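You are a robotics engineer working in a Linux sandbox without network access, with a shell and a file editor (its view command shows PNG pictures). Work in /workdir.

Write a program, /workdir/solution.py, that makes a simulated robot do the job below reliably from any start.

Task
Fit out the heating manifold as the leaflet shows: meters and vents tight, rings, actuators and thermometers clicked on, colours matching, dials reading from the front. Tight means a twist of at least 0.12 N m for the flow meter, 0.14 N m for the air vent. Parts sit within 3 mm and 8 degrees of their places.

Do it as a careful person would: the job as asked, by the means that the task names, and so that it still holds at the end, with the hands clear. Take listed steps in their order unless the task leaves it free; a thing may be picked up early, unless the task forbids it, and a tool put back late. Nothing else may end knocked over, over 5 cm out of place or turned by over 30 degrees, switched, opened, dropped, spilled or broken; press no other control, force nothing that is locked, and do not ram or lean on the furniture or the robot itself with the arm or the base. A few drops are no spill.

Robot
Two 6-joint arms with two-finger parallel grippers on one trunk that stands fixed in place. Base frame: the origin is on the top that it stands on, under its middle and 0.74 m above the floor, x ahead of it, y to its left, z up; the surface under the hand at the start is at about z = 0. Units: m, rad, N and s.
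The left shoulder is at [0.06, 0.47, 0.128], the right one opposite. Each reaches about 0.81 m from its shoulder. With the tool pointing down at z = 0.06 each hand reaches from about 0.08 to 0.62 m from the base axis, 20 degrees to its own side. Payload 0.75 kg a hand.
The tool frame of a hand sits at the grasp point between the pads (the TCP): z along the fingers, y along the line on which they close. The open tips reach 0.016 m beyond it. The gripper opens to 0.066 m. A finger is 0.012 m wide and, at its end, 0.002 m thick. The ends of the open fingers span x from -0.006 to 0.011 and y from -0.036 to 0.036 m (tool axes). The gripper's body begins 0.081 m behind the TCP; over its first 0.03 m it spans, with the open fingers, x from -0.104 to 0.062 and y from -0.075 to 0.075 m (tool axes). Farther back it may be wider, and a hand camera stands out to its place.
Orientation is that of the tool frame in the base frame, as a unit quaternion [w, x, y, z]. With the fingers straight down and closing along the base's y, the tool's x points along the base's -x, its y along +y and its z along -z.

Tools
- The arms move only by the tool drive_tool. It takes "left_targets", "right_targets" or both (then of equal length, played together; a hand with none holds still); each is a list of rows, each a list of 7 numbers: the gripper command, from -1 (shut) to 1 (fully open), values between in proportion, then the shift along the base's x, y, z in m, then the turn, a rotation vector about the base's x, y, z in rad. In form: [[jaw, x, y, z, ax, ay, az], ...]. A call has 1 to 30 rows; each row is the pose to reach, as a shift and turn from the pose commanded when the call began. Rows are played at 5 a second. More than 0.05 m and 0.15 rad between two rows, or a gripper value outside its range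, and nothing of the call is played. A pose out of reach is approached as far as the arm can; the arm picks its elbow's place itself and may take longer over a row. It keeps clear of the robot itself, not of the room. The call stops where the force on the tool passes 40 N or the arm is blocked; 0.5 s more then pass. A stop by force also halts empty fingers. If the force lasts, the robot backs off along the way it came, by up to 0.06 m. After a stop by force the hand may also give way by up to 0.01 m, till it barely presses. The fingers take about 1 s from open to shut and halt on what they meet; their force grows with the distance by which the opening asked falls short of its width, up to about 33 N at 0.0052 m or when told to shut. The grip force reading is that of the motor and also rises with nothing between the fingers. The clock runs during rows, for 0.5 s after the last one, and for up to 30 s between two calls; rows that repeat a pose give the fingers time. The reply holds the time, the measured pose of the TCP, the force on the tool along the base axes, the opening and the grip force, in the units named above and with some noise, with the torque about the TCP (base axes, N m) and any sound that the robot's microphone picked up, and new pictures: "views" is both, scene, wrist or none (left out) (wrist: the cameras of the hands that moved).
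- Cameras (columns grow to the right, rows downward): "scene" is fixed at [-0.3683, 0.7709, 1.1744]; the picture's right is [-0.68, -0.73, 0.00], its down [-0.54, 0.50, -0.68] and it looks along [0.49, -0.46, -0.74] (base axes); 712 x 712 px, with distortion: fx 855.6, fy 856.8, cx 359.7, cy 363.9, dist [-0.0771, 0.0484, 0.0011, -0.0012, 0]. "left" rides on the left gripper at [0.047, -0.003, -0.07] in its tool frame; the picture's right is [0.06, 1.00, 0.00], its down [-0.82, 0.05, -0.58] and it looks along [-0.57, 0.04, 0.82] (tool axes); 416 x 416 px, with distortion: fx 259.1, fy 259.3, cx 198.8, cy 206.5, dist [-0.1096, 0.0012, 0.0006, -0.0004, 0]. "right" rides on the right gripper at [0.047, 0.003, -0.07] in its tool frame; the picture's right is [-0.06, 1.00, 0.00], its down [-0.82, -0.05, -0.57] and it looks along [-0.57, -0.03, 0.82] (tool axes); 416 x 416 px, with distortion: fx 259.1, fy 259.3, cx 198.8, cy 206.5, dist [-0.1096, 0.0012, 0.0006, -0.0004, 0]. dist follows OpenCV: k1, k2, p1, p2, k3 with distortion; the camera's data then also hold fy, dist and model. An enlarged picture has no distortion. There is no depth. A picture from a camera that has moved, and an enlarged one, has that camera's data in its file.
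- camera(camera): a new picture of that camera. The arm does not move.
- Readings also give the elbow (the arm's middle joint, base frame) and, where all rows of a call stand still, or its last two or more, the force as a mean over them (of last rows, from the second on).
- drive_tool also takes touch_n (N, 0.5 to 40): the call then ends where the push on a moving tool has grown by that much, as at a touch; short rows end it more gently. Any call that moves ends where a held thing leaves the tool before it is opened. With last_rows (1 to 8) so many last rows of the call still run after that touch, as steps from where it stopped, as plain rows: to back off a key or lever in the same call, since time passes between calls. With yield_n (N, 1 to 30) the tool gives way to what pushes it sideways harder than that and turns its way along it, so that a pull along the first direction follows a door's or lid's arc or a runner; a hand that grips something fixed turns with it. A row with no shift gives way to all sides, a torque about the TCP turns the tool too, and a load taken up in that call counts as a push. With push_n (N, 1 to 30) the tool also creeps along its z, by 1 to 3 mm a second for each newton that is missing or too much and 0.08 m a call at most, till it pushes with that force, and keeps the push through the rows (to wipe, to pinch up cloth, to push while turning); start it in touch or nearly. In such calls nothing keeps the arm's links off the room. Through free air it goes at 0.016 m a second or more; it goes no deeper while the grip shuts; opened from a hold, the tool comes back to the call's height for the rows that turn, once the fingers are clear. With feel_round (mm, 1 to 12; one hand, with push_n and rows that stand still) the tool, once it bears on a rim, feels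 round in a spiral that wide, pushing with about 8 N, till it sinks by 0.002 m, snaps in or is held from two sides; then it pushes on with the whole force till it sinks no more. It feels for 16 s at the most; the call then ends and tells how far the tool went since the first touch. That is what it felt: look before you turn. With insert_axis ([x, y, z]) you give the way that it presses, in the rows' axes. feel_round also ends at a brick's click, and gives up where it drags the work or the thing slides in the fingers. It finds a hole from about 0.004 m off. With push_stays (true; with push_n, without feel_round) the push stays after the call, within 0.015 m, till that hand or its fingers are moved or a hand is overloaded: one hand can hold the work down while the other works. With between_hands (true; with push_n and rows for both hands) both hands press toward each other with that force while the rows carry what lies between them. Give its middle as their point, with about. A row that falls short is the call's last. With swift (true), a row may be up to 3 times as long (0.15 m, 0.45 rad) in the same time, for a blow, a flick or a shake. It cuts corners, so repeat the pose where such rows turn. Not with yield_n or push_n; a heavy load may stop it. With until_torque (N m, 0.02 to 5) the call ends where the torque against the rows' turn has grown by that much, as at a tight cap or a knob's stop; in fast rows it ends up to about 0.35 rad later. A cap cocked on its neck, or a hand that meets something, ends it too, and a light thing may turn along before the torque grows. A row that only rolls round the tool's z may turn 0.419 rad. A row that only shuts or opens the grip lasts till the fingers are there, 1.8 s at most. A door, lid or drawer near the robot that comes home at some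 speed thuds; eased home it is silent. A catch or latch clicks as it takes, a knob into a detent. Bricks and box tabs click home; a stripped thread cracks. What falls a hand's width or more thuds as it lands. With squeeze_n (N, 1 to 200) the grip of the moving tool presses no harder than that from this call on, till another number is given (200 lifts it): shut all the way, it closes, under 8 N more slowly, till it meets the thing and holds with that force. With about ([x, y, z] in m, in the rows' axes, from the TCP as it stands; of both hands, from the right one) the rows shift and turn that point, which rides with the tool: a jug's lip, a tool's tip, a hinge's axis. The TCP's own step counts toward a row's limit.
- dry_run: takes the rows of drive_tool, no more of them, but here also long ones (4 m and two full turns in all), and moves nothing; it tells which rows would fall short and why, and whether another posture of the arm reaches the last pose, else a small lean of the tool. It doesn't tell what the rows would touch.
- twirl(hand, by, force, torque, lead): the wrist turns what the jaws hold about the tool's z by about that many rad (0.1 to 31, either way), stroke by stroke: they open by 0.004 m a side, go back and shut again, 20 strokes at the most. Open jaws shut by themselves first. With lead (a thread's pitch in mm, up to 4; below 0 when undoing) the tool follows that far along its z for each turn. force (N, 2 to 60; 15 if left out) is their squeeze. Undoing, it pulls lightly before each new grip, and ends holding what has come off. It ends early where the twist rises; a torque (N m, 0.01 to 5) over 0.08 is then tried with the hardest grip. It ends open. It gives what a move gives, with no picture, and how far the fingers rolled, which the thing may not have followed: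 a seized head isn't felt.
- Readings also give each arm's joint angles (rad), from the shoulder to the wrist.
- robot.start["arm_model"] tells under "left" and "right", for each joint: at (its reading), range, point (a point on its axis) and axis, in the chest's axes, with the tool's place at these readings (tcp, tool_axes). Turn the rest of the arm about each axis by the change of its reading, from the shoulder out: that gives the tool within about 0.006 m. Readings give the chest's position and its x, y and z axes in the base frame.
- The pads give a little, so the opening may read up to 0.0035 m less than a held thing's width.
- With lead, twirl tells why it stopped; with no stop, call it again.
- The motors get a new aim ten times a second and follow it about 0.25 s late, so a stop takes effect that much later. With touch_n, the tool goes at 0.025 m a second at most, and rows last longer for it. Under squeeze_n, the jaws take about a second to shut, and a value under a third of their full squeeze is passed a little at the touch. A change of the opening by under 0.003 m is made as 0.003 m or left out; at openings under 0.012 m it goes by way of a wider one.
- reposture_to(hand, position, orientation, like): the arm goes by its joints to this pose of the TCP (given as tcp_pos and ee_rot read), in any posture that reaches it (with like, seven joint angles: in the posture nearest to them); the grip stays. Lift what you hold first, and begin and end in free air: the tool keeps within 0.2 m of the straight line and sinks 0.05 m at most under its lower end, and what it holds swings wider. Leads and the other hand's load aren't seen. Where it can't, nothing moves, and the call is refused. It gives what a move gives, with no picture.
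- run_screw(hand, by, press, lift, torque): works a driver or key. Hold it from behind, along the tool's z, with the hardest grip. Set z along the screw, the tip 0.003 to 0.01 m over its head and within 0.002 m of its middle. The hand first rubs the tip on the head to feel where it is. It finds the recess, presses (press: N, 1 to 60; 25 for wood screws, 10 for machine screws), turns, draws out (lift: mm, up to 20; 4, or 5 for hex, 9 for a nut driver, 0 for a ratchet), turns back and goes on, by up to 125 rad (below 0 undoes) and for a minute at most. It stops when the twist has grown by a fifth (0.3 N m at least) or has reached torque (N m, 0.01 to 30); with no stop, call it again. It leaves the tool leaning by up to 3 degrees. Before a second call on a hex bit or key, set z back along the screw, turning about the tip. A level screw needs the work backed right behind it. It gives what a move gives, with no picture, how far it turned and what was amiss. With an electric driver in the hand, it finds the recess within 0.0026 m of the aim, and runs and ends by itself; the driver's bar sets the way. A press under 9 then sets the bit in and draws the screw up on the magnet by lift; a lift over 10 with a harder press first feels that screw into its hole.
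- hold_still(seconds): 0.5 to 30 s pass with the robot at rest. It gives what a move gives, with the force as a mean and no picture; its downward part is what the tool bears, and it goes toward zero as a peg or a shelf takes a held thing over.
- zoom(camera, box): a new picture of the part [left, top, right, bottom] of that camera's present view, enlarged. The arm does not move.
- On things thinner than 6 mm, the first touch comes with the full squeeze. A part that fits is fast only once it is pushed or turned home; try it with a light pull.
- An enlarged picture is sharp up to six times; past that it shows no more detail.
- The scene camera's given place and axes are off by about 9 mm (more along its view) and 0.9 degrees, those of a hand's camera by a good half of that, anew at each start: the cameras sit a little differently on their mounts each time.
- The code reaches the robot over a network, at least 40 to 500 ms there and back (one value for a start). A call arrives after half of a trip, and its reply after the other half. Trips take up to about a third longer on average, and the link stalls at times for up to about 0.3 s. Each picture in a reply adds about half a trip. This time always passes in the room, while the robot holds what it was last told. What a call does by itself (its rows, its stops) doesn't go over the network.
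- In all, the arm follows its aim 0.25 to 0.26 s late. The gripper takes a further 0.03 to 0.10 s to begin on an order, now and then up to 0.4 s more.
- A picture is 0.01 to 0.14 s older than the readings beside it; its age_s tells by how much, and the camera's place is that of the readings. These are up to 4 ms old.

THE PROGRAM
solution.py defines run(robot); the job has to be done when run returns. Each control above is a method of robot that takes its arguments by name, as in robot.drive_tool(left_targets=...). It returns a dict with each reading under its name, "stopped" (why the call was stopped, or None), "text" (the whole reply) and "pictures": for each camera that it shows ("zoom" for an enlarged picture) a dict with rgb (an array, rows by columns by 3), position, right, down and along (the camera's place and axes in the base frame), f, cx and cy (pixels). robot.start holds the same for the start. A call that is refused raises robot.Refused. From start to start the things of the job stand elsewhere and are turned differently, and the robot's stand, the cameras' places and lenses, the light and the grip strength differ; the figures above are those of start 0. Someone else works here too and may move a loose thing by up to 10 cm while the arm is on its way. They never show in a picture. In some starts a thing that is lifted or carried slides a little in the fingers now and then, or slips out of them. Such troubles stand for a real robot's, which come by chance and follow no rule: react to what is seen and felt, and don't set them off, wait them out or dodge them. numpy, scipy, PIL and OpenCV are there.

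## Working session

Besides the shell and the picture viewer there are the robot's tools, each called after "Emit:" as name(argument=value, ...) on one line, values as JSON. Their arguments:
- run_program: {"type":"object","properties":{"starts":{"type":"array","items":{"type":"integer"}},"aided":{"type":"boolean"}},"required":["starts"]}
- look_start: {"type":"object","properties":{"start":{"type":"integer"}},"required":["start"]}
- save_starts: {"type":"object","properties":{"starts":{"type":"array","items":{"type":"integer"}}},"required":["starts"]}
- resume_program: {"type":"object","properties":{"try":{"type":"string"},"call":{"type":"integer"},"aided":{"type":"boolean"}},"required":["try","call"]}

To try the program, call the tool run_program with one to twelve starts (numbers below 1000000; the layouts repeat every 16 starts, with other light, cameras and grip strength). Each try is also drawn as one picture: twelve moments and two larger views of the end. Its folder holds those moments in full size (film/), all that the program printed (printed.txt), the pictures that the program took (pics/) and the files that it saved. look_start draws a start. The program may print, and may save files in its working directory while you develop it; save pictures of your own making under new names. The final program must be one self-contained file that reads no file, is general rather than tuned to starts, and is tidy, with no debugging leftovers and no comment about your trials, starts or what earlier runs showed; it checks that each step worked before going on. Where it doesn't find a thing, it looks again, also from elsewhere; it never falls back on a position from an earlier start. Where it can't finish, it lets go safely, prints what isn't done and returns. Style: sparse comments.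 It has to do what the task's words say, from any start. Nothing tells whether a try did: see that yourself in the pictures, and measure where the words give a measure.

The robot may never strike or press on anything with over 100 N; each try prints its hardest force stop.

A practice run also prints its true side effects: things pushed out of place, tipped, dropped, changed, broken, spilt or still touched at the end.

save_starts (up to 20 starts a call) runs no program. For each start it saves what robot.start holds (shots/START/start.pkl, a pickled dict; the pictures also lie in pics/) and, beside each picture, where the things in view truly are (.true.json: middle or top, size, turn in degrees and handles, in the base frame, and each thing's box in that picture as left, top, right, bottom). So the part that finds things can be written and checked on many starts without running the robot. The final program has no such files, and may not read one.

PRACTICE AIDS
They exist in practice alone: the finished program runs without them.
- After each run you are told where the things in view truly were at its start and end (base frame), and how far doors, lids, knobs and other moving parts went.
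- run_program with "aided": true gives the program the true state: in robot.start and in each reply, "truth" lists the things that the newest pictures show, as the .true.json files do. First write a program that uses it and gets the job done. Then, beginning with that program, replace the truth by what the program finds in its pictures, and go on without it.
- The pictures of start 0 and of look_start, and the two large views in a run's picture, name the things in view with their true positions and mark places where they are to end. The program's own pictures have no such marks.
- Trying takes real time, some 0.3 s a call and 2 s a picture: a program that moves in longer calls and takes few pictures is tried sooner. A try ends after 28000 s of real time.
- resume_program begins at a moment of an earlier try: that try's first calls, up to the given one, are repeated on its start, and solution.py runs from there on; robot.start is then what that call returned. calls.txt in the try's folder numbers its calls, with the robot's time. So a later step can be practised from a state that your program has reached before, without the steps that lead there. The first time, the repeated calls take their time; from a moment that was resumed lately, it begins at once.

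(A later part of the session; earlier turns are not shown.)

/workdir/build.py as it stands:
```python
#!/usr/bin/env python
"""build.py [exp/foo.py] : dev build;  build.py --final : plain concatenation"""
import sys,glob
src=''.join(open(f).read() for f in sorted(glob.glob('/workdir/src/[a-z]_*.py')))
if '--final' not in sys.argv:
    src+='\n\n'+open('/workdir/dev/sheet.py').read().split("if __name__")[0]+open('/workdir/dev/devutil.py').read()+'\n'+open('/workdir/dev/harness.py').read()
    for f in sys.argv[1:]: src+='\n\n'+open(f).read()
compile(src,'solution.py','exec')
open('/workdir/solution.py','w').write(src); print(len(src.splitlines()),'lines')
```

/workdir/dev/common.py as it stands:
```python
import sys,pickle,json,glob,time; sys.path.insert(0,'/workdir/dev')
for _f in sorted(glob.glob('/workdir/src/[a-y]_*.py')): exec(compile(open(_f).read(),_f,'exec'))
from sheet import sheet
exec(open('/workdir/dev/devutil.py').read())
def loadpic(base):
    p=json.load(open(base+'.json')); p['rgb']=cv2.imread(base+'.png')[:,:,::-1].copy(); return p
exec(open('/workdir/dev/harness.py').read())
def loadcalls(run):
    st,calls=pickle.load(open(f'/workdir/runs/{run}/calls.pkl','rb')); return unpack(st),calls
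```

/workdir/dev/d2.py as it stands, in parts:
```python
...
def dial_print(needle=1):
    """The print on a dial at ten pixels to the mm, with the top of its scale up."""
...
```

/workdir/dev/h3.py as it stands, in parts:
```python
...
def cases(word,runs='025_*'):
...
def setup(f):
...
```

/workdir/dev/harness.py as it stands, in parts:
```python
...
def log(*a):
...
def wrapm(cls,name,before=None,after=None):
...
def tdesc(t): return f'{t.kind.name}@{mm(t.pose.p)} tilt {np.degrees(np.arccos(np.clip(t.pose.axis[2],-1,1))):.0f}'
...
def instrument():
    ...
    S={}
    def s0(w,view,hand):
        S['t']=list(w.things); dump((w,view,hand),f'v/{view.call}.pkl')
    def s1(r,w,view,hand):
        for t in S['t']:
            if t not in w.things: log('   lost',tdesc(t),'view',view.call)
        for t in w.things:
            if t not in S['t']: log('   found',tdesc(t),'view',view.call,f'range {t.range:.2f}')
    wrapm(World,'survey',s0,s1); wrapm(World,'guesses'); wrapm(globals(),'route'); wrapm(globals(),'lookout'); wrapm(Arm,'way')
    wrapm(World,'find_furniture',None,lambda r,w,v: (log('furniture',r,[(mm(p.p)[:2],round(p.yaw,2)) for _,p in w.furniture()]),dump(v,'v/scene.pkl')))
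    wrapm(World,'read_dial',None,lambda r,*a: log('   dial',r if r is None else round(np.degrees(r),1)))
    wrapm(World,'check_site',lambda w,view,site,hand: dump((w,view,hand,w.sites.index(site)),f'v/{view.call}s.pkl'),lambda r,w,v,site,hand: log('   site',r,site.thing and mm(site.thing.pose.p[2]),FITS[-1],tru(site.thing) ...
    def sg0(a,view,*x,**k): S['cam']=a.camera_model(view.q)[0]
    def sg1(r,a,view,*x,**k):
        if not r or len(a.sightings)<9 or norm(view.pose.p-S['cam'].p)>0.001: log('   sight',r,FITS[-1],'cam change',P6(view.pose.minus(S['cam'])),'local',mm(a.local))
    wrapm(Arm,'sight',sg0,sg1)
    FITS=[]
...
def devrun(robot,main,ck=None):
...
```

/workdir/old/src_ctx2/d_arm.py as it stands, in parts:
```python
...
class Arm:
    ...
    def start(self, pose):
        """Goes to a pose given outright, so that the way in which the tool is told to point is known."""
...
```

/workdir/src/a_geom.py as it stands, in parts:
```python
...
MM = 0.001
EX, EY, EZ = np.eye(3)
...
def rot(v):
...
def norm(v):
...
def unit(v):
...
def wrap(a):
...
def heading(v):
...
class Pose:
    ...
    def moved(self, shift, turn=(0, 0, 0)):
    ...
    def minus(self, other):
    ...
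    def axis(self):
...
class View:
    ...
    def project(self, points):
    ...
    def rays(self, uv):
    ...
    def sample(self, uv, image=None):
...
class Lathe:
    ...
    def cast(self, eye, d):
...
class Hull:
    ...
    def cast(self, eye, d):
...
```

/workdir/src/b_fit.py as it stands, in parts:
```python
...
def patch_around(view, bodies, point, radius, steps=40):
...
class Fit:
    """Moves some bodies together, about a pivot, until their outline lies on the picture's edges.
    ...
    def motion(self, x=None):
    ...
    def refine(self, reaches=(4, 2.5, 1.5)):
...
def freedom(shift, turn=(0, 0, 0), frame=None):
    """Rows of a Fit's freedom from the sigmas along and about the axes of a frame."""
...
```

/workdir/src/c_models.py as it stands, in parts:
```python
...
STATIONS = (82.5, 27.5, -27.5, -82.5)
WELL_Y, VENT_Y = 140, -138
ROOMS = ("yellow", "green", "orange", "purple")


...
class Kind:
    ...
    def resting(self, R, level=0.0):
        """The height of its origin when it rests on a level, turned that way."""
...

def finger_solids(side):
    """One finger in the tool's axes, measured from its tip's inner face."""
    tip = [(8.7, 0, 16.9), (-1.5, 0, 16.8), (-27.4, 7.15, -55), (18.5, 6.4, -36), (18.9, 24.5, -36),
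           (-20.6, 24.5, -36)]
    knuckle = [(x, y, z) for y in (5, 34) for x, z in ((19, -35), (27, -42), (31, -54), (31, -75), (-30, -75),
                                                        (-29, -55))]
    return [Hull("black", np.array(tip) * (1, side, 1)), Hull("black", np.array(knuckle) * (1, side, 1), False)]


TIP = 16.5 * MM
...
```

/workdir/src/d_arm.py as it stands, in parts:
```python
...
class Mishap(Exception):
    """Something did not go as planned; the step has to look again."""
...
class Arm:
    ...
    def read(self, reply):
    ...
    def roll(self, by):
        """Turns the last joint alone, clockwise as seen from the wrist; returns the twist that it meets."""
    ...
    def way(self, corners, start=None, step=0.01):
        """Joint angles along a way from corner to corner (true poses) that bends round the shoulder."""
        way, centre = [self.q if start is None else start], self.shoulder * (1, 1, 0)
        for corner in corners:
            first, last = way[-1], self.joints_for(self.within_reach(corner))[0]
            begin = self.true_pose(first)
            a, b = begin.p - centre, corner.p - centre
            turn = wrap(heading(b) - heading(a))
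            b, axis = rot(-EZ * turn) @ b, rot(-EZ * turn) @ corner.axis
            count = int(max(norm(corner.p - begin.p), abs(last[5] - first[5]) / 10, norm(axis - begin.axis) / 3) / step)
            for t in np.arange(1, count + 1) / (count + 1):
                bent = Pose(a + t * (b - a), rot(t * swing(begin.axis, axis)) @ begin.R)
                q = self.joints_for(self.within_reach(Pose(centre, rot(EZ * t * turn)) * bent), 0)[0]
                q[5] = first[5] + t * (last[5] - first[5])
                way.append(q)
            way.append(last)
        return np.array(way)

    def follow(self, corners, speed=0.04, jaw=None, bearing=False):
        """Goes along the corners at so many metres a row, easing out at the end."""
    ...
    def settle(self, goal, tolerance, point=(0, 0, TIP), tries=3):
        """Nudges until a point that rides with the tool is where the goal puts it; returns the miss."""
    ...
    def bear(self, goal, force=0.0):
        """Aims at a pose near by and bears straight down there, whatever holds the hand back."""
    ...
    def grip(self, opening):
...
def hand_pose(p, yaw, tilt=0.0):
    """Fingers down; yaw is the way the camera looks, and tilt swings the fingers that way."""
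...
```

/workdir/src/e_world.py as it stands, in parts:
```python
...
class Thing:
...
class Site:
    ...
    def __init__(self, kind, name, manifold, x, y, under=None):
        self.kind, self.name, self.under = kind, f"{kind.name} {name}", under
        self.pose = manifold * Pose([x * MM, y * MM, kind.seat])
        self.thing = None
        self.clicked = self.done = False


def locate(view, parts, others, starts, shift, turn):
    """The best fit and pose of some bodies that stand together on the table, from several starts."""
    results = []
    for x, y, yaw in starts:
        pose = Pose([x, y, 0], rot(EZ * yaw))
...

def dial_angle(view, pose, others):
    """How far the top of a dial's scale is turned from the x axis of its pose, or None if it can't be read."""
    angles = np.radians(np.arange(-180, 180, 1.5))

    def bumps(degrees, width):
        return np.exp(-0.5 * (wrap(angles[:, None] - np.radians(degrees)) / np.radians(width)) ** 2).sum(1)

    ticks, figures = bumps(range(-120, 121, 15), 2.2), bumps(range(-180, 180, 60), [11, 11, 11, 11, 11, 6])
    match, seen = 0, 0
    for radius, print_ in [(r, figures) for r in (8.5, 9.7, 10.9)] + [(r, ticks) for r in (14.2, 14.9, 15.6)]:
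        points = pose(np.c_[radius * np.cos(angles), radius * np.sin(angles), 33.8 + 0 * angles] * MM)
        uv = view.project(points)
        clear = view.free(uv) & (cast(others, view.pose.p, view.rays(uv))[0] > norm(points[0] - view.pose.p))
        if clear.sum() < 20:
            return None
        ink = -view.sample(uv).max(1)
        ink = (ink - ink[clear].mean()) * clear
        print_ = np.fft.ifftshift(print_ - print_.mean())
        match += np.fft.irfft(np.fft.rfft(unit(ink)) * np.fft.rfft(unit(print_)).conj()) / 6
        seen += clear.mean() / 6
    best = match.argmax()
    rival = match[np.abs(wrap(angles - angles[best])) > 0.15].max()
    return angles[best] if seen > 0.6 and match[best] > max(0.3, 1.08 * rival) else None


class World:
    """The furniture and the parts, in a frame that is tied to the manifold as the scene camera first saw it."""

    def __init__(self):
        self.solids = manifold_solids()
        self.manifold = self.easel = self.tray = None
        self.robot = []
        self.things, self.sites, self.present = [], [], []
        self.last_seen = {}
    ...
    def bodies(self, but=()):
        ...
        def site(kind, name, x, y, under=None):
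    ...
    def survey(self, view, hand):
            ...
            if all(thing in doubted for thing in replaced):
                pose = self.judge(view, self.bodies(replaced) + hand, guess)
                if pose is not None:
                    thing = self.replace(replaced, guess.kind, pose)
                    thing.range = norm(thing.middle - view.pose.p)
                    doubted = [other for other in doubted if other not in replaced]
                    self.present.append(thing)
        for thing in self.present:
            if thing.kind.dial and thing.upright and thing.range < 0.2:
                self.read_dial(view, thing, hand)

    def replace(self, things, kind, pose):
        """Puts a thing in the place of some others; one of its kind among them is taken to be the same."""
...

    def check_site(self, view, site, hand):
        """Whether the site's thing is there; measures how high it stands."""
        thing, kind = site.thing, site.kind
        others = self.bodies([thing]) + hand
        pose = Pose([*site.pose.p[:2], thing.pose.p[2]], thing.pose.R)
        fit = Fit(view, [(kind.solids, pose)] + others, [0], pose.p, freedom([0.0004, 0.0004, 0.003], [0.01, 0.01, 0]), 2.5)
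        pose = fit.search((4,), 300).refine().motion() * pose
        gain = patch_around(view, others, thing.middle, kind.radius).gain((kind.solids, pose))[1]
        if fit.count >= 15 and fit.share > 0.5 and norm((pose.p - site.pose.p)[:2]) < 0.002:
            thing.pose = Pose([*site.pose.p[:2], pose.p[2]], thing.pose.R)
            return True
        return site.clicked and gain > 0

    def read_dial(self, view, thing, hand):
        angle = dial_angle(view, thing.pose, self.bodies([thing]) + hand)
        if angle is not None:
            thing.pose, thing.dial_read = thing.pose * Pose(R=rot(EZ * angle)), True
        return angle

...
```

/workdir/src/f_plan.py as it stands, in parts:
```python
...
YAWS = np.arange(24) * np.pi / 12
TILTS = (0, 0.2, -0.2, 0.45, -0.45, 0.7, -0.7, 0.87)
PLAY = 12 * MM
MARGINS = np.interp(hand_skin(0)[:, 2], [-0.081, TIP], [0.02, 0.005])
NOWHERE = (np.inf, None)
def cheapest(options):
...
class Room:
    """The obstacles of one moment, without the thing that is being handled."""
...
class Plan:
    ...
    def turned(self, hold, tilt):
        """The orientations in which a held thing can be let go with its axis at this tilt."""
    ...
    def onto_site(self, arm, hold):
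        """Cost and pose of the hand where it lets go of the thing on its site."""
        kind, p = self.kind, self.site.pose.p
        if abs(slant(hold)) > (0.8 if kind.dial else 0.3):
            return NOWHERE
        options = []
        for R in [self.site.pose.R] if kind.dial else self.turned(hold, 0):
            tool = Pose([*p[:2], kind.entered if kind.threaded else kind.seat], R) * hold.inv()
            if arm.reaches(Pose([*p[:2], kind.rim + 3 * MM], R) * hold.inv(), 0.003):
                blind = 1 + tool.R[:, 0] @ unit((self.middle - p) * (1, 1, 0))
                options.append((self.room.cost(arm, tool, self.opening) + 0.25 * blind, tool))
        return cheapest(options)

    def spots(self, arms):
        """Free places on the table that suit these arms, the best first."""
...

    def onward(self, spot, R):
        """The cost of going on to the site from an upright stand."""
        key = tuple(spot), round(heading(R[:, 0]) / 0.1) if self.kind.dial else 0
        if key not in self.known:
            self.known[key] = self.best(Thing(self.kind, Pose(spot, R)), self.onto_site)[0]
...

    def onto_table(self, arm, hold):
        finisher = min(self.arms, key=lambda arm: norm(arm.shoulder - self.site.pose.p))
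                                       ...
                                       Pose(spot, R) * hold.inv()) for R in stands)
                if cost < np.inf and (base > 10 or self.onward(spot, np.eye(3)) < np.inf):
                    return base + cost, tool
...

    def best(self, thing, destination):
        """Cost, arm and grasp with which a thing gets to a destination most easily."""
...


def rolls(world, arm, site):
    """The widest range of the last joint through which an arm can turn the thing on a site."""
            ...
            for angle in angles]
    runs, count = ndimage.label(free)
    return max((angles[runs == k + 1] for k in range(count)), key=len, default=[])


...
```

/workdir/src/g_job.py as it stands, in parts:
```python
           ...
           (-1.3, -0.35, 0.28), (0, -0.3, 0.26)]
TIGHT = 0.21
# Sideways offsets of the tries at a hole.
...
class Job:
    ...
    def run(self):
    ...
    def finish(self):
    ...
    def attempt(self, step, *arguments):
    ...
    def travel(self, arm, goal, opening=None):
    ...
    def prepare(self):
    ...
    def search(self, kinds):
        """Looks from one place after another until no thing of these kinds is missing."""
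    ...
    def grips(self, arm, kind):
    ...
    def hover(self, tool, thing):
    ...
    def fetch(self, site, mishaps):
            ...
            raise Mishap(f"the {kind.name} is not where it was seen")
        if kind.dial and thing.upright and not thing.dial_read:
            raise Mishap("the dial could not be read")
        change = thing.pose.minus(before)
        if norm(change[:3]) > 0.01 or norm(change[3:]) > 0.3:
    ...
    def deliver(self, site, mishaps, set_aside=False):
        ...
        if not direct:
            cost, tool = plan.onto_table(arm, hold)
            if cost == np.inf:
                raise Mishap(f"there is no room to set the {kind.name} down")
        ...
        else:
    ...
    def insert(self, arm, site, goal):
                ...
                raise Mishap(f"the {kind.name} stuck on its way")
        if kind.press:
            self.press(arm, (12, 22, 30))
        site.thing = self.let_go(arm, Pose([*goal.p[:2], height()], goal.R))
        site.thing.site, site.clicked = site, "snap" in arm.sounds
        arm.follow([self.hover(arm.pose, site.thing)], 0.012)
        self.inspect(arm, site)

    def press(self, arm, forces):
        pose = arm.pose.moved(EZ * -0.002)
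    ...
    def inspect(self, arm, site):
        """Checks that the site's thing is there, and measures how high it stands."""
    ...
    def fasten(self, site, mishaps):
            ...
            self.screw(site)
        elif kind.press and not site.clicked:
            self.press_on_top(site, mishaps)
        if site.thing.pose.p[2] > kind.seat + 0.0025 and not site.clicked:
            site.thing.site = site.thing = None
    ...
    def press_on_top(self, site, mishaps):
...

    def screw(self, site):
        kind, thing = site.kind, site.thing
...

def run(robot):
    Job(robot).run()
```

```bash
cd /workdir; export OMP_NUM_THREADS=1 OPENBLAS_NUM_THREADS=1; python - <<'EOF'
def sub(path,old,new,count=1):
    s=open(path).read(); assert s.count(old)>=1,(path,old); open(path,'w').write(s.replace(old,new,count))
def between(path,a,b,new):
    s=open(path).read(); i=s.index(a); j=s.index(b,i); open(path,'w').write(s[:i]+new+s[j:])
A,B,C,D,E,F,G=(f'src/{n}.py' for n in('a_geom','b_fit','c_models','d_arm','e_world','f_plan','g_job'))
sub(D,"turn = wrap(heading(b) - heading(a))","turn = heading(b) - heading(a)")
sub(C,'''def finger_solids(side):''','''def dial_print():
    """The print on a dial at ten pixels to the mm, with the top of its scale up."""
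    def at(radius, degrees):
        return np.round(180 + 10 * radius * (rot(EZ * np.radians(degrees)) @ -EY)[:2]).astype(int)

    face, font = np.zeros((360, 360), np.uint8), cv2.FONT_HERSHEY_SIMPLEX
    for degrees in range(-120, 121, 15):
        cv2.line(face, at(14.3 if degrees % 60 else 13.2, degrees), at(16.3, degrees), 255, 4)
    for text, degrees, size in [(str(40 + d // 3), d, 1.4) for d in range(-120, 121, 60)] + [("'C", 180, 2.2)]:
        width, height = cv2.getTextSize(text, font, size, 1)[0]
        cv2.putText(face, text, at(9.5, degrees) + (-width // 2, height // 2), font, size, 255, int(3 * size))
    cv2.line(face, at(0, 0), at(15, -60), 255, 7)
    return cv2.GaussianBlur(face.astype(np.float32), (0, 0), 4)


DIAL_PRINT = dial_print()


def finger_solids(side):''')
between(E,'def dial_angle(','class World:','''def dial_angle(view, pose, others):
    """How far the top of a dial's scale is turned from the x axis of its pose, or None if it can't be read."""
    angles, radii = np.meshgrid(np.radians(np.arange(360)), np.arange(4, 16, 0.5))
    x, y = radii * np.cos(angles), radii * np.sin(angles)
    points = pose(np.stack([x, y, 33.8 + 0 * x], -1) * MM)
    uv, distance = view.project(points), np.linalg.norm(points - view.pose.p, axis=-1)
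    clear = view.free(uv) & (cast(others, view.pose.p, view.rays(uv).reshape(-1, 3))[0].reshape(x.shape) > distance)

    def spectrum(ink, weight):
        total, count = (ndimage.gaussian_filter1d(a, 25, mode="wrap") for a in (ink * weight, weight + 1e-6))
        return np.fft.rfft(unit((ink - total / count) * weight * np.sqrt(radii)))

    wanted = spectrum(ndimage.map_coordinates(DIAL_PRINT, [180 - 10 * x, 180 - 10 * y], order=1), np.ones(x.shape))
    matches = []
    for shift in itertools.product(np.arange(-2, 3) * 0.5 * MM, repeat=2):
        ink = -np.log(view.sample(view.project(points + pose.R[:, :2] @ shift)).min(-1) + 10)
        matches.append(np.fft.irfft(spectrum(ink, clear) * wanted.conj()).sum(0))
    match = np.max(matches, 0)
    best = wrap(angles[0, match.argmax()])
    rival = match[np.abs(wrap(angles[0] - best)) > 0.3].max()
    return best if match.max() > max(0.55, 1.25 * rival) else None


''')
sub(E,'if thing.kind.dial and thing.upright and thing.range < 0.2:','if thing.kind.dial and thing.pose.axis[2] > 0.5 and thing.range < 0.3:')
between(E,'    def check_site(','    def read_dial(','''    def check_site(self, view, site, hand):
        """Whether the site's thing is there; measures how high it stands and how its dial is turned."""
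        thing, kind = site.thing, site.kind
        others = self.bodies([thing]) + hand
        pose = Pose([*site.pose.p[:2], kind.seat if site.clicked else thing.pose.p[2]], thing.pose.R)
        play = freedom([0.0004, 0.0004, 0.0004 if site.clicked else 0.003], [0.01, 0.01, 0])
        fit = Fit(view, [(kind.solids, pose)] + others, [0], pose.p, play, 2.5).search((4,), 300).refine()
        fitted = fit.motion() * pose
        good = fit.count >= 15 and fit.share > 0.55 and norm((fitted.p - pose.p)[:2]) < 0.002
        thing.pose = Pose([*pose.p[:2], fitted.p[2]], pose.R) if good else pose
        if kind.dial:
            self.read_dial(view, thing, hand)
        gain = patch_around(view, others, thing.middle, kind.radius).gain(thing.body)[1]
        return gain > (-0.3 if good or site.clicked else 0.7)

''')
sub(E,'''        self.clicked = self.done = False

''','''        self.clicked = self.done = False

    def askew(self, pose):
        """By how much a dial in this pose is turned from the way it has to read."""
        return wrap(pose.yaw - self.pose.yaw) if self.kind.dial else 0.0

''')
sub(F,'''        for R in [self.site.pose.R] if kind.dial else self.turned(hold, 0):
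''','''        for R in [self.site.pose.R] * kind.dial + self.turned(hold, 0):
''')
sub(F,'''                options.append((self.room.cost(arm, tool, self.opening) + 0.25 * blind, tool))
''','''                askew = abs(self.site.askew(tool * hold))
                cost = self.room.cost(arm, tool, self.opening) + 0.25 * blind + 6 * (askew > 0.01) + askew
                options.append((cost, tool))
''')
between(F,'    def onward(','    def onto_table(','''    def onward(self, spot):
        """The cost of going on to the site from an upright stand."""
        if tuple(spot) not in self.known:
            self.known[tuple(spot)] = self.best(Thing(self.kind, Pose(spot)), self.onto_site)[0]
        return self.known[tuple(spot)]

''')
sub(F,'self.onward(spot, np.eye(3))','self.onward(spot)')
sub(F,'''    def best(self, thing, destination):''','''    def anywhere(self, arm, hold):
        """A pose in which the thing, however it hangs from the upright hand, is just above a free spot."""
        options = []
        for spot, yaw in itertools.product(self.spots({arm}), YAWS):
            tool = hand_pose(spot, yaw)
            tool.p[2] = max(self.kind.resting((tool * hold).R) - (tool.R @ hold.p)[2], TIP + 0.003)
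            options.append((self.room.cost(arm, tool, self.opening), tool))
        return cheapest(options)

    def best(self, thing, destination):''')
sub(G,'TIGHT = 0.21','TIGHT = 0.23\nASKEW = 0.07')
sub(G,'''        if kind.dial and thing.upright and not thing.dial_read:
            raise Mishap("the dial could not be read")
''','')
sub(G,'''            cost, tool = plan.onto_table(arm, hold)
            if cost''','''            cost, tool = cheapest([plan.onto_table(arm, hold)])
            if cost == np.inf:
                cost, tool = plan.anywhere(arm, hold)
            if cost''')
sub(G,'cheapest([plan.onto_table(arm, hold)])','plan.onto_table(arm, hold)')
sub(G,'''        if kind.press:
            self.press(arm, (12, 22, 30))
''','''        if kind.press and (not kind.dial or arm.held.dial_read and abs(site.askew(arm.pose * arm.hold)) < ASKEW):
            self.press(arm, (12, 22, 30))
''')
sub(G,'''        elif kind.press and not site.clicked:
            self.press_on_top(site, mishaps)
''','''        if kind.dial:
            self.turn_dial(site)
        if kind.press and not site.clicked:
            self.press_on_top(site, mishaps)
            if kind.dial:
                self.turn_dial(site)
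''')
between(G,'    def screw(self, site):','def run(robot):','''    def turner(self, site):
        """The arm that turns a site's thing best, and the ends of its stroke."""
        angles, arm = max(((rolls(self.world, arm, site), arm) for arm in self.arms),
                          key=lambda option: len(option[0]) - 20 * norm(option[1].shoulder - site.pose.p))
        if len(angles) < 3:
            raise Mishap(f"the {site.name} cannot be turned")
        return arm, angles[0], angles[-1]

    def take_hold(self, arm, site, angle):
        """Grips the thing on a site from above, after a look at it."""
        grasp = site_grasp(arm, site, angle)
        if norm((grasp.p - arm.pose.p)[:2]) > 0.004 or norm(grasp.minus(arm.pose)[3:]) > 0.3 or arm.jaw < -0.99:
            self.travel(arm, self.hover(grasp, site.thing), site.kind.width + TURNING_PLAY)
        self.inspect(arm, site)
        grasp = site_grasp(arm, site, angle)
        arm.follow([grasp], 0.012, jaw=site.kind.width + TURNING_PLAY)
        arm.settle(grasp, 0.0011)
        arm.grip(0)
        if not self.grips(arm, site.kind):
            raise Mishap(f"the fingers did not close on the {site.name}")

    def leave(self, arm, site):
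        arm.follow([self.hover(arm.pose, site.thing)], 0.012)
        self.inspect(arm, site)

    def turn_dial(self, site):
        for _ in range(5):
            if site.thing.dial_read and abs(site.askew(site.thing.pose)) < ASKEW:
                return
            arm, first, last = self.turner(site)
            by = np.clip(site.askew(site.thing.pose), last - first, first - last)
            self.take_hold(arm, site, (first + last + by) / 2)
            arm.roll(by)
            arm.grip(site.kind.width + TURNING_PLAY)
            site.thing.pose, site.thing.dial_read = site.thing.pose.moved(0, -EZ * by), False
            self.leave(arm, site)
        raise Mishap(f"the {site.name} does not read from the front")

    def screw(self, site):
        arm, first, last = self.turner(site)
        idle, twists = [0.12], [0.0]
        for _ in range(int(60 / (first - last))):
            self.take_hold(arm, site, first)
            arm.bear(arm.pose.moved(EZ * -0.001), 3)
            rolled, left = 0, (site.thing.pose.p[2] - site.kind.seat - 0.0008) / PITCH * 2 * np.pi
            while rolled < first - last - 0.2 and twists[-1] < TIGHT:
                by = 0.08 if max(twists[-2:]) > 0.07 else 0.2 if rolled > left else 0.41
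                reading = arm.roll(by)
                twists.append(reading - np.median(idle))
                idle += [reading] * bool(twists[-1] < 0.07)
                rolled += by
            arm.bear(arm.pose)
            arm.grip(site.kind.width + TURNING_PLAY)
            if twists[-1] >= TIGHT:
                return self.leave(arm, site)
            arm.roll(-rolled)
        raise Mishap(f"the {site.name} does not get tight")


''')
sub(G,'''        arm.follow([self.hover(arm.pose, site.thing)], 0.012)
        self.inspect(arm, site)

    def press(''','''        self.leave(arm, site)

    def press(''')
between(F,'def rolls(','    runs, count','''def site_grasp(arm, site, angle):
    """The grasp from above of the thing on a site, with the hand turned by an angle against its arm."""
    p = np.r_[site.pose.p[:2], max(site.thing.pose.p[2], site.kind.seat) + site.kind.grip + 2 * MM + TIP]
    return hand_pose(p, heading(p - arm.shoulder) + angle)


def rolls(world, arm, site):
    """The widest range of the last joint through which an arm can turn the thing on a site."""
    room, angles = Room(world, site.thing), np.linspace(2.7, -2.7, 19)
    seated = EZ * min(site.kind.seat - site.thing.pose.p[2], 0) * site.kind.threaded
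    free = [room.cost(arm, site_grasp(arm, site, angle).moved(seated), site.kind.width + TURNING_PLAY) < np.inf
            for angle in angles]
''')
sub(F,'PLAY = 12 * MM\n','PLAY, TURNING_PLAY = 12 * MM, 9 * MM\n')
sub(C,'WELL_Y, VENT_Y = 140, -138\n','WELL_Y, VENT_Y = 140, -138\nPITCH = 2 * MM\n')
EOF
cat > /tmp/t.py <<'EOF'
exec(open('/workdir/dev/h3.py').read().split("if __name__")[0])
for f in cases('thermometer'):
    view,t,P,others,play=setup(f); t0=time.time(); a=dial_angle(view,P,others); print(f[-22:],a and round(np.degrees(a)),round(time.time()-t0,2))
EOF
python /tmp/t.py; cat dev/devutil.py | head -30
```

```text
025_start0/v/1254h.pkl 0.0 0.08
025_start0/v/1265s.pkl 0.0 0.07
025_start0/v/1275h.pkl 1 0.08
025_start0/v/1286s.pkl 1 0.07
25_start11/v/1134h.pkl -6 0.08
25_start11/v/1143s.pkl -7 0.08
25_start11/v/1155h.pkl 1 0.07
25_start11/v/1167s.pkl 1 0.08
025_start3/v/1051h.pkl 1 0.08
025_start3/v/1065s.pkl 1 0.07
025_start3/v/1076h.pkl 0.0 0.07
025_start6/v/1079h.pkl 0.0 0.08
025_start6/v/1091s.pkl 0.0 0.07
025_start6/v/1106h.pkl 0.0 0.08
025_start6/v/1118s.pkl -1 0.07
025_start6/v/1130s.pkl -1 0.08
import pickle, time
np.set_printoptions(suppress=True,linewidth=170,precision=3)
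U=np.array([1e3,1e3,1e3,57.3,57.3,57.3])
def drawfit(f,scale=2,im=None):
    v=f.view
    if im is None: im=cv2.resize(v.rgb,None,fx=scale,fy=scale,interpolation=cv2.INTER_CUBIC)
    if not hasattr(f,'edges'): return im
    for p,h in zip(v.project(f.motion()(f.edges.rest)),f.hits):
        cv2.circle(im,tuple(np.round(((p+0.5)*scale-0.5)*16).astype(int).tolist()),14,(0,255,0) if h else (255,0,255),-1,cv2.LINE_AA,4)
    return im
def darkmask(v): v.blocked=ndimage.binary_dilation(ndimage.binary_opening(v.rgb.max(2)<55,iterations=5),iterations=3)
def readpose(st,h):
    q=st[h+'_ee_rot']; return Pose(st[h+'_tcp_pos'],Rotation.from_quat(list(q[1:])+[q[0]]).as_matrix())
```

```bash
cd /workdir; ls runs/025_start11/ck_11[3-9]*; grep -n -A3 "^114[2-4]" runs/025_start11/calls.txt | cut -c1-150 | head; cat > exp/r1.py <<'EOF'
def main(job):
    w=job.world; site=w.sites[-2]; arm=job.active
    job.inspect(arm,site); log('askew',site.askew(site.thing.pose))
    job.fit(site); job.fit(w.sites[-1]); job.finish()
def run(robot): devrun(robot,main,'/workdir/runs/025_start11/ck_1143.pkl')
EOF
python build.py exp/r1.py
```

```text
runs/025_start11/ck_1131.pkl
runs/025_start11/ck_1143.pkl
runs/025_start11/ck_1152.pkl
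runs/025_start11/ck_1167.pkl
1142:1142 1545.7 s camera
1143:1143 1549.1 s drive_tool
1144:1144 1549.2 s camera
1145-1145 1549.4 s camera
1146-1146 1551.0 s drive_tool
1147-1147 1552.0 s drive_tool
2184 lines
```

Emit:
resume_program(try="025_start11", call=1143, aided=true)

```text
start 11: the program ran to its end; ended at 1583 s after 24 calls; force stops 0; side effects: none; picture: runs/026_start11/film.png
truly, at the start (base frame, m): lock collar middle [0.162, 0.255, 0.006], turned 46.0 degrees; lock collar middle [0.604, 0.357, 0.006], turned 56.0 degrees; lock collar middle [0.468, 0.549, 0.006], turned -64.0 degrees; lock collar middle [0.16, -0.06, 0.006], turned 22.0 degrees; flow meter middle [0.376, 0.463, 0.05], turned -100.0 degrees; valve adapter ring middle [0.201, -0.214, 0.006], turned -104.0 degrees; yellow actuator middle [0.137, -0.253, 0.026], turned -80.0 degrees; flow meter middle [0.367, 0.411, 0.05], turned -100.0 degrees; valve adapter ring middle [0.241, -0.305, 0.006], turned -98.0 degrees; green actuator middle [0.425, -0.222, 0.021], turned 137.0 degrees; flow meter middle [0.358, 0.359, 0.05], turned -100.0 degrees; valve adapter ring middle [0.305, -0.208, 0.006], turned -75.0 degrees; orange actuator middle [0.269, -0.396, 0.026], turned -95.0 degrees; flow meter middle [0.349, 0.306, 0.05], turned -100.0 degrees; valve adapter ring middle [0.34, -0.286, 0.006], turned -90.0 degrees; purple actuator middle [0.4, -0.344, 0.026], turned -86.0 degrees
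truly, at the end (base frame, m): lock collar middle [0.356, -0.013, 0.09], turned -28.0 degrees; lock collar middle [0.355, 0.043, 0.09], turned -155.0 degrees; lock collar middle [0.355, 0.097, 0.09], turned -169.0 degrees; lock collar middle [0.356, -0.067, 0.09], turned 36.0 degrees; flow meter middle [0.355, 0.097, 0.092], turned 174.0 degrees; yellow actuator middle [0.27, 0.097, 0.092], turned -93.0 degrees; flow meter middle [0.355, 0.043, 0.092], turned -161.0 degrees; green actuator middle [0.27, 0.043, 0.094], turned -29.0 degrees; flow meter middle [0.355, -0.013, 0.092], turned 97.0 degrees; orange actuator middle [0.27, -0.013, 0.092], turned -66.0 degrees; flow meter middle [0.355, -0.067, 0.092], turned 160.0 degrees; purple actuator middle [0.27, -0.068, 0.092], turned -57.0 degrees; air vent middle [0.27, -0.123, 0.089], turned 156.0 degrees; red thermometer middle [0.355, 0.155, 0.078], turned -93.0 degrees; air vent middle [0.355, -0.123, 0.089], turned -112.0 degrees; blue thermometer middle [0.27, 0.155, 0.078], turned -91.0 degrees
calls 1167 pics 6 sim 1583s real 1301s cpu 4s mishaps 0
```

```bash
cd /workdir; cat runs/026_start11/log.txt; grep -n "green act" -A30 runs/025_start11/log.txt | sed -n '/=====/,/done/p' | cut -c1-200 | head -70
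```

```text
[1145 1552s]    dial 1.0
[1145 1552s]    dial None
[1145 1552s]    site True 61.5 29/0.88 
[1145 1552s] askew 0.0
[1145 1552s] ===== red thermometer on the supply bar real 1268
[1145 1552s] -- fasten
[1145 1552s] done red thermometer on the supply bar
[1145 1552s] ===== blue thermometer on the return bar real 1268
[1145 1552s] -- fetch
[1145 1552s] choose blue thermometer@[286.7 319.8   6.8] tilt 0 L [287.4 317.3  47.3] yaw 285 tilt 0 q [ 0.57 -0.06  2.29  0.05  0.93 -0.73]
[1147 1554s]    dial 0.0
[1148 1556s]    settle 0.5 of 2.0 in 0
[1149 1557s]    settle 0.1 of 1.1 in 0
[1150 1558s]    shut 37.5
[1151 1560s] -- deliver
[1153 1563s]    dial 0.0
[1153 1563s]    hold ['405/0.91', '422/0.94'] change [ 0.  -0.1  0.2 -0.  -0.   0. ] slant -0.0 w 37.5 
[1153 1563s]    insert [267.6 158.3  61.4] L [268.6 156.  101.6] yaw 293 tilt 0 q [ 0.96  0.15  1.81  0.04  1.19 -0.19]
[1156 1566s]    settle 0.7 of 0.9 in 2
[1158 1569s]    bear 3 miss [ 0.3  0.1 -0.1] F [ 3.3 -4.4  7.5] origin z 73.9
[1159 1570s]    bear 12 miss [-0.1 -0.  -3.1] F [ 1.4 -4.8  7.9] origin z 68.8
[1160 1572s]    bear 22 miss [-0.2  0.  -0.6] F [ 1.1 -2.6 21.9] origin z 66.3
[1161 1573s] HEARD snap
[1161 1573s]    bear 30 miss [-0.1 -0.  -3.9] F [ 2.9 -7.2 29.1] origin z 60.4
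[1162 1575s]    bear 0 miss [-0.2 -0.1  0.1] F [ 2.2 -3.2 -0.4] origin z 60.5
[1166 1577s]    dial -1.0
[1166 1577s]    site True 60.9 335/0.97 
[1166 1577s] -- fasten
[1166 1577s] done blue thermometer on the return bar
[1167 1583s] cpu {'refine': 0, 'sight': 0, 'guesses': 1, 'read_dial': 0, 'survey': 1, 'check_site': 0, 'attempt': 2, 'fit': 2, 'choose': 0, 'way': 0, 'route': 0, 'settle': 0, 'grip': 0, 'check_hold': 0, 'bear': 0, 'insert': 1}
498:[1037 1380s] ===== green actuator on its valve real 1456
499-[1037 1380s] -- fetch
500:[1037 1380s] choose green actuator@[ 404.8 -199.5   21.6] tilt 90 R [ 435.1 -227.9   29.7] yaw 137 tilt 50 q [ 0.28  0.75  1.34  0.66  1.61 -2.22]
501-[1041 1389s]    settle 0.9 of 2.0 in 0
502-[1042 1390s]    settle 1.0 of 1.1 in 0
503-[1043 1392s]    shut 40.9
504-[1044 1393s] -- deliver
505-[1048 1403s]    hold ['297/0.95', '314/0.99'] change [-0.7  0.3  0.1  0.  -0.   0. ] slant 40.0 w 40.9 TRUE[-1.9 -4.  -0.1] tilt 0 z 0.047
506-[1048 1403s]    set down [120. -40.   0.] R [121.  -44.6  41.1] yaw 285 tilt 40 q [1.26 0.19 2.21 1.15 0.4  1.58]
507-[1049 1405s]    settle 0.9 of 1.5 in 0
508-[1051 1407s]    bear 2 miss [0.2 0.7 0.5] F [0.3 1.6 5.2] origin z 0.5
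509-[1052 1409s]    bear 0 miss [-0.7  0.6  0.7] F [ 0.5 -0.6  0.2] origin z 1.3
510-[1055 1411s] -- fetch
511:[1055 1411s] choose green actuator@[119.3 -38.8   0.1] tilt 0 L [118.6 -41.2  44.6] yaw 255 tilt 0 q [ 1.44  0.65  1.22  0.04  1.29 -0.39]
512-[1061 1427s]    settle 1.0 of 2.0 in 0
513-[1064 1431s]    settle 0.7 of 1.1 in 2
514-[1065 1432s]    shut 40.3
515-[1066 1433s] -- deliver
516-[1069 1437s]    hold ['341/0.97', '348/0.97'] change [ 0.5 -0.   0.1 -0.  -0.   0. ] slant 0.1 w 40.3 TRUE[-7.1 -3.4 -2.3] tilt 0 z 0.12
517-[1069 1437s]    insert [268.3  45.8  66. ] L [269.6  43.7 110.1] yaw 300 tilt 0 q [1.09 0.45 1.32 0.05 1.38 0.05]
518-[1072 1441s]    settle 0.7 of 0.9 in 2
519-[1074 1443s]    bear 3 miss [-0.2  0.1 -0.7] F [ 1.9 -2.7  6.5] origin z 67.3
520-[1075 1444s]    bear 12 miss [ 0.1 -0.1  1.8] F [ 2.4 -3.8 16.8] origin z 67.1
521-[1076 1446s] HEARD snap
522-[1076 1446s]    bear 22 miss [0.3 0.1 1. ] F [ 2.9 -4.4 25.6] origin z 66.2
523-[1077 1448s]    bear 0 miss [-0.2 -0.1  0.2] F [-3.6  6.3 -5.8] origin z 66.4
524-[1080 1451s]    site True 66.4 238/0.99 TRUE[-6.4 -3.9 -2.6] tilt 0 z 0.092
525-[1080 1451s] -- fasten
526:[1080 1451s] done green actuator on its valve
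527-[1080 1451s] ===== orange actuator on its valve real 1522
528-[1080 1451s] -- fetch
529-[1080 1451s] choose orange actuator@[ 268.9 -393.4    0.2] tilt 0 R [ 271.  -392.2   44.7] yaw 30 tilt 0 q [ 0.36 -0.2   2.46 -0.05  0.91 -0.09]
530-[1084 1461s]    sight False 7/0.58 cam change [0. 0. 0. 0. 0. 0.] local [0. 0. 0.]
531-[1085 1463s]    settle 0.8 of 2.0 in 0
532-[1086 1464s]    settle 0.7 of 1.1 in 0
533-[1087 1465s]    shut 40.3
534-[1088 1466s] -- deliver
535-[1090 1471s]    hold ['325/0.91', '329/0.89'] change [-0.2  0.3 -0.4 -0.  -0.  -0. ] slant 0.0 w 40.3 TRUE[-1.8 -5.2 -0.7] tilt 0 z 0.119
536-[1090 1471s]    insert [268.6  -9.2  66. ] R [270.1  -7.1 109.3] yaw 60 tilt 0 q [ 1.15  0.59  1.12 -0.06  1.46  0.17]
537-[1093 1475s]    settle 0.8 of 0.9 in 2
538-[1095 1477s]    bear 3 miss [-0.3  0.3 -0.2] F [-1.  -3.3  2.9] origin z 67.8
539-[1096 1479s]    bear 12 miss [-0.1  0.1  1.9] F [ 2.2  2.6 16.2] origin z 67.8
540-[1097 1480s] HEARD snap
541-[1097 1480s]    bear 22 miss [ 0.1 -0.4  1.2] F [ 3.   3.8 26.8] origin z 67.0
542-[1098 1482s]    bear 0 miss [-0.3  0.4 -0.2] F [ 1.   2.4 -4.3] origin z 66.8
543-[1102 1485s]    site True 66.4 244/0.99 TRUE[-1.6 -5.4 -0.8] tilt 0 z 0.092
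544-[1102 1485s] -- fasten
545-[1102 1485s] done orange actuator on its valve
546-[1102 1485s] ===== purple actuator on its valve real 1559
547-[1102 1485s] -- fetch
548-[1102 1485s] choose purple actuator@[ 399.5 -340.7    0.5] tilt 0 R [ 401.6 -339.4   45. ] yaw 30 tilt 0 q [ 0.37  0.21  1.95 -0.05  1.01 -0.08]
549-[1104 1490s]    sight False 0/0.00 cam change [-0.1 -0.  -0.2  0.   0.   0. ] local [0. 0. 0.]
550-[1105 1491s]    settle 1.8 of 2.0 in 0
551-[1107 1494s]    settle 0.8 of 1.1 in 1
552-[1108 1495s]    shut 40.6
553-[1109 1496s] -- deliver
554-[1112 1500s]    hold ['330/0.91', '331/0.91'] change [-0.2  0.3  0.1 -0.  -0.  -0. ] slant 0.0 w 40.6 TRUE[-1.5 -5.1 -1.1] tilt 0 z 0.117
555-[1112 1500s]    insert [268.9 -64.1  66. ] R [270.1 -62.7 109.7] yaw 60 tilt 0 q [ 1.1   0.4   1.42 -0.06  1.35  0.12]
556-[1115 1504s]    settle 0.3 of 0.9 in 2
```

```bash
cd /workdir; cat > exp/all2.py <<'EOF'
def dials(job):
    job.prepare(); w=job.world; red,blue=w.sites[-2:]
    keep=red.pose; red.pose=keep.moved(0,EZ*0.4); job.fit(red); red.pose=keep; red.done=False
    log('askew',red.askew(red.thing.pose)); job.fit(red)
    keep=blue.pose; blue.pose=keep.moved(0,EZ*-1.0); job.attempt(job.fetch,blue,0)
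    if not job.active.held: job.attempt(job.fetch,blue,0)
    ins=Job.insert
    def insert(self,arm,site,goal): site.pose=keep; return ins(self,arm,site,goal)
    Job.insert=insert
    job.fit(blue); job.finish()
def run(robot):
    devrun(robot,dials if norm(np.array(robot.start['left_tcp_pos'])-[0.3346,0.38,0.3308])<0.0006 else Job.run)
EOF
python - <<'EOF'
p='/workdir/dev/harness.py'; s=open(p).read()
s=s.replace("    wrapm(World,'survey',s0,s1);","    wrapm(World,'lose',lambda w,t: log('   lose',tdesc(t)))\n    wrapm(World,'survey',s0,s1);")
s=s.replace("""        for t in S['t']:
            if t not in w.things: log('   lost',tdesc(t),'view',view.call)
""","""        for t in S['t']:
            if t not in w.things: log('   gone',tdesc(t),'view',view.call)
""")
open(p,'w').write(s)
EOF
python build.py exp/all2.py; df -h /workdir | tail -1; du -sh runs/025_start0
```

```text
2192 lines
/dev/vda        252G  3.4G   78G   5% /
176M	runs/025_start0
```

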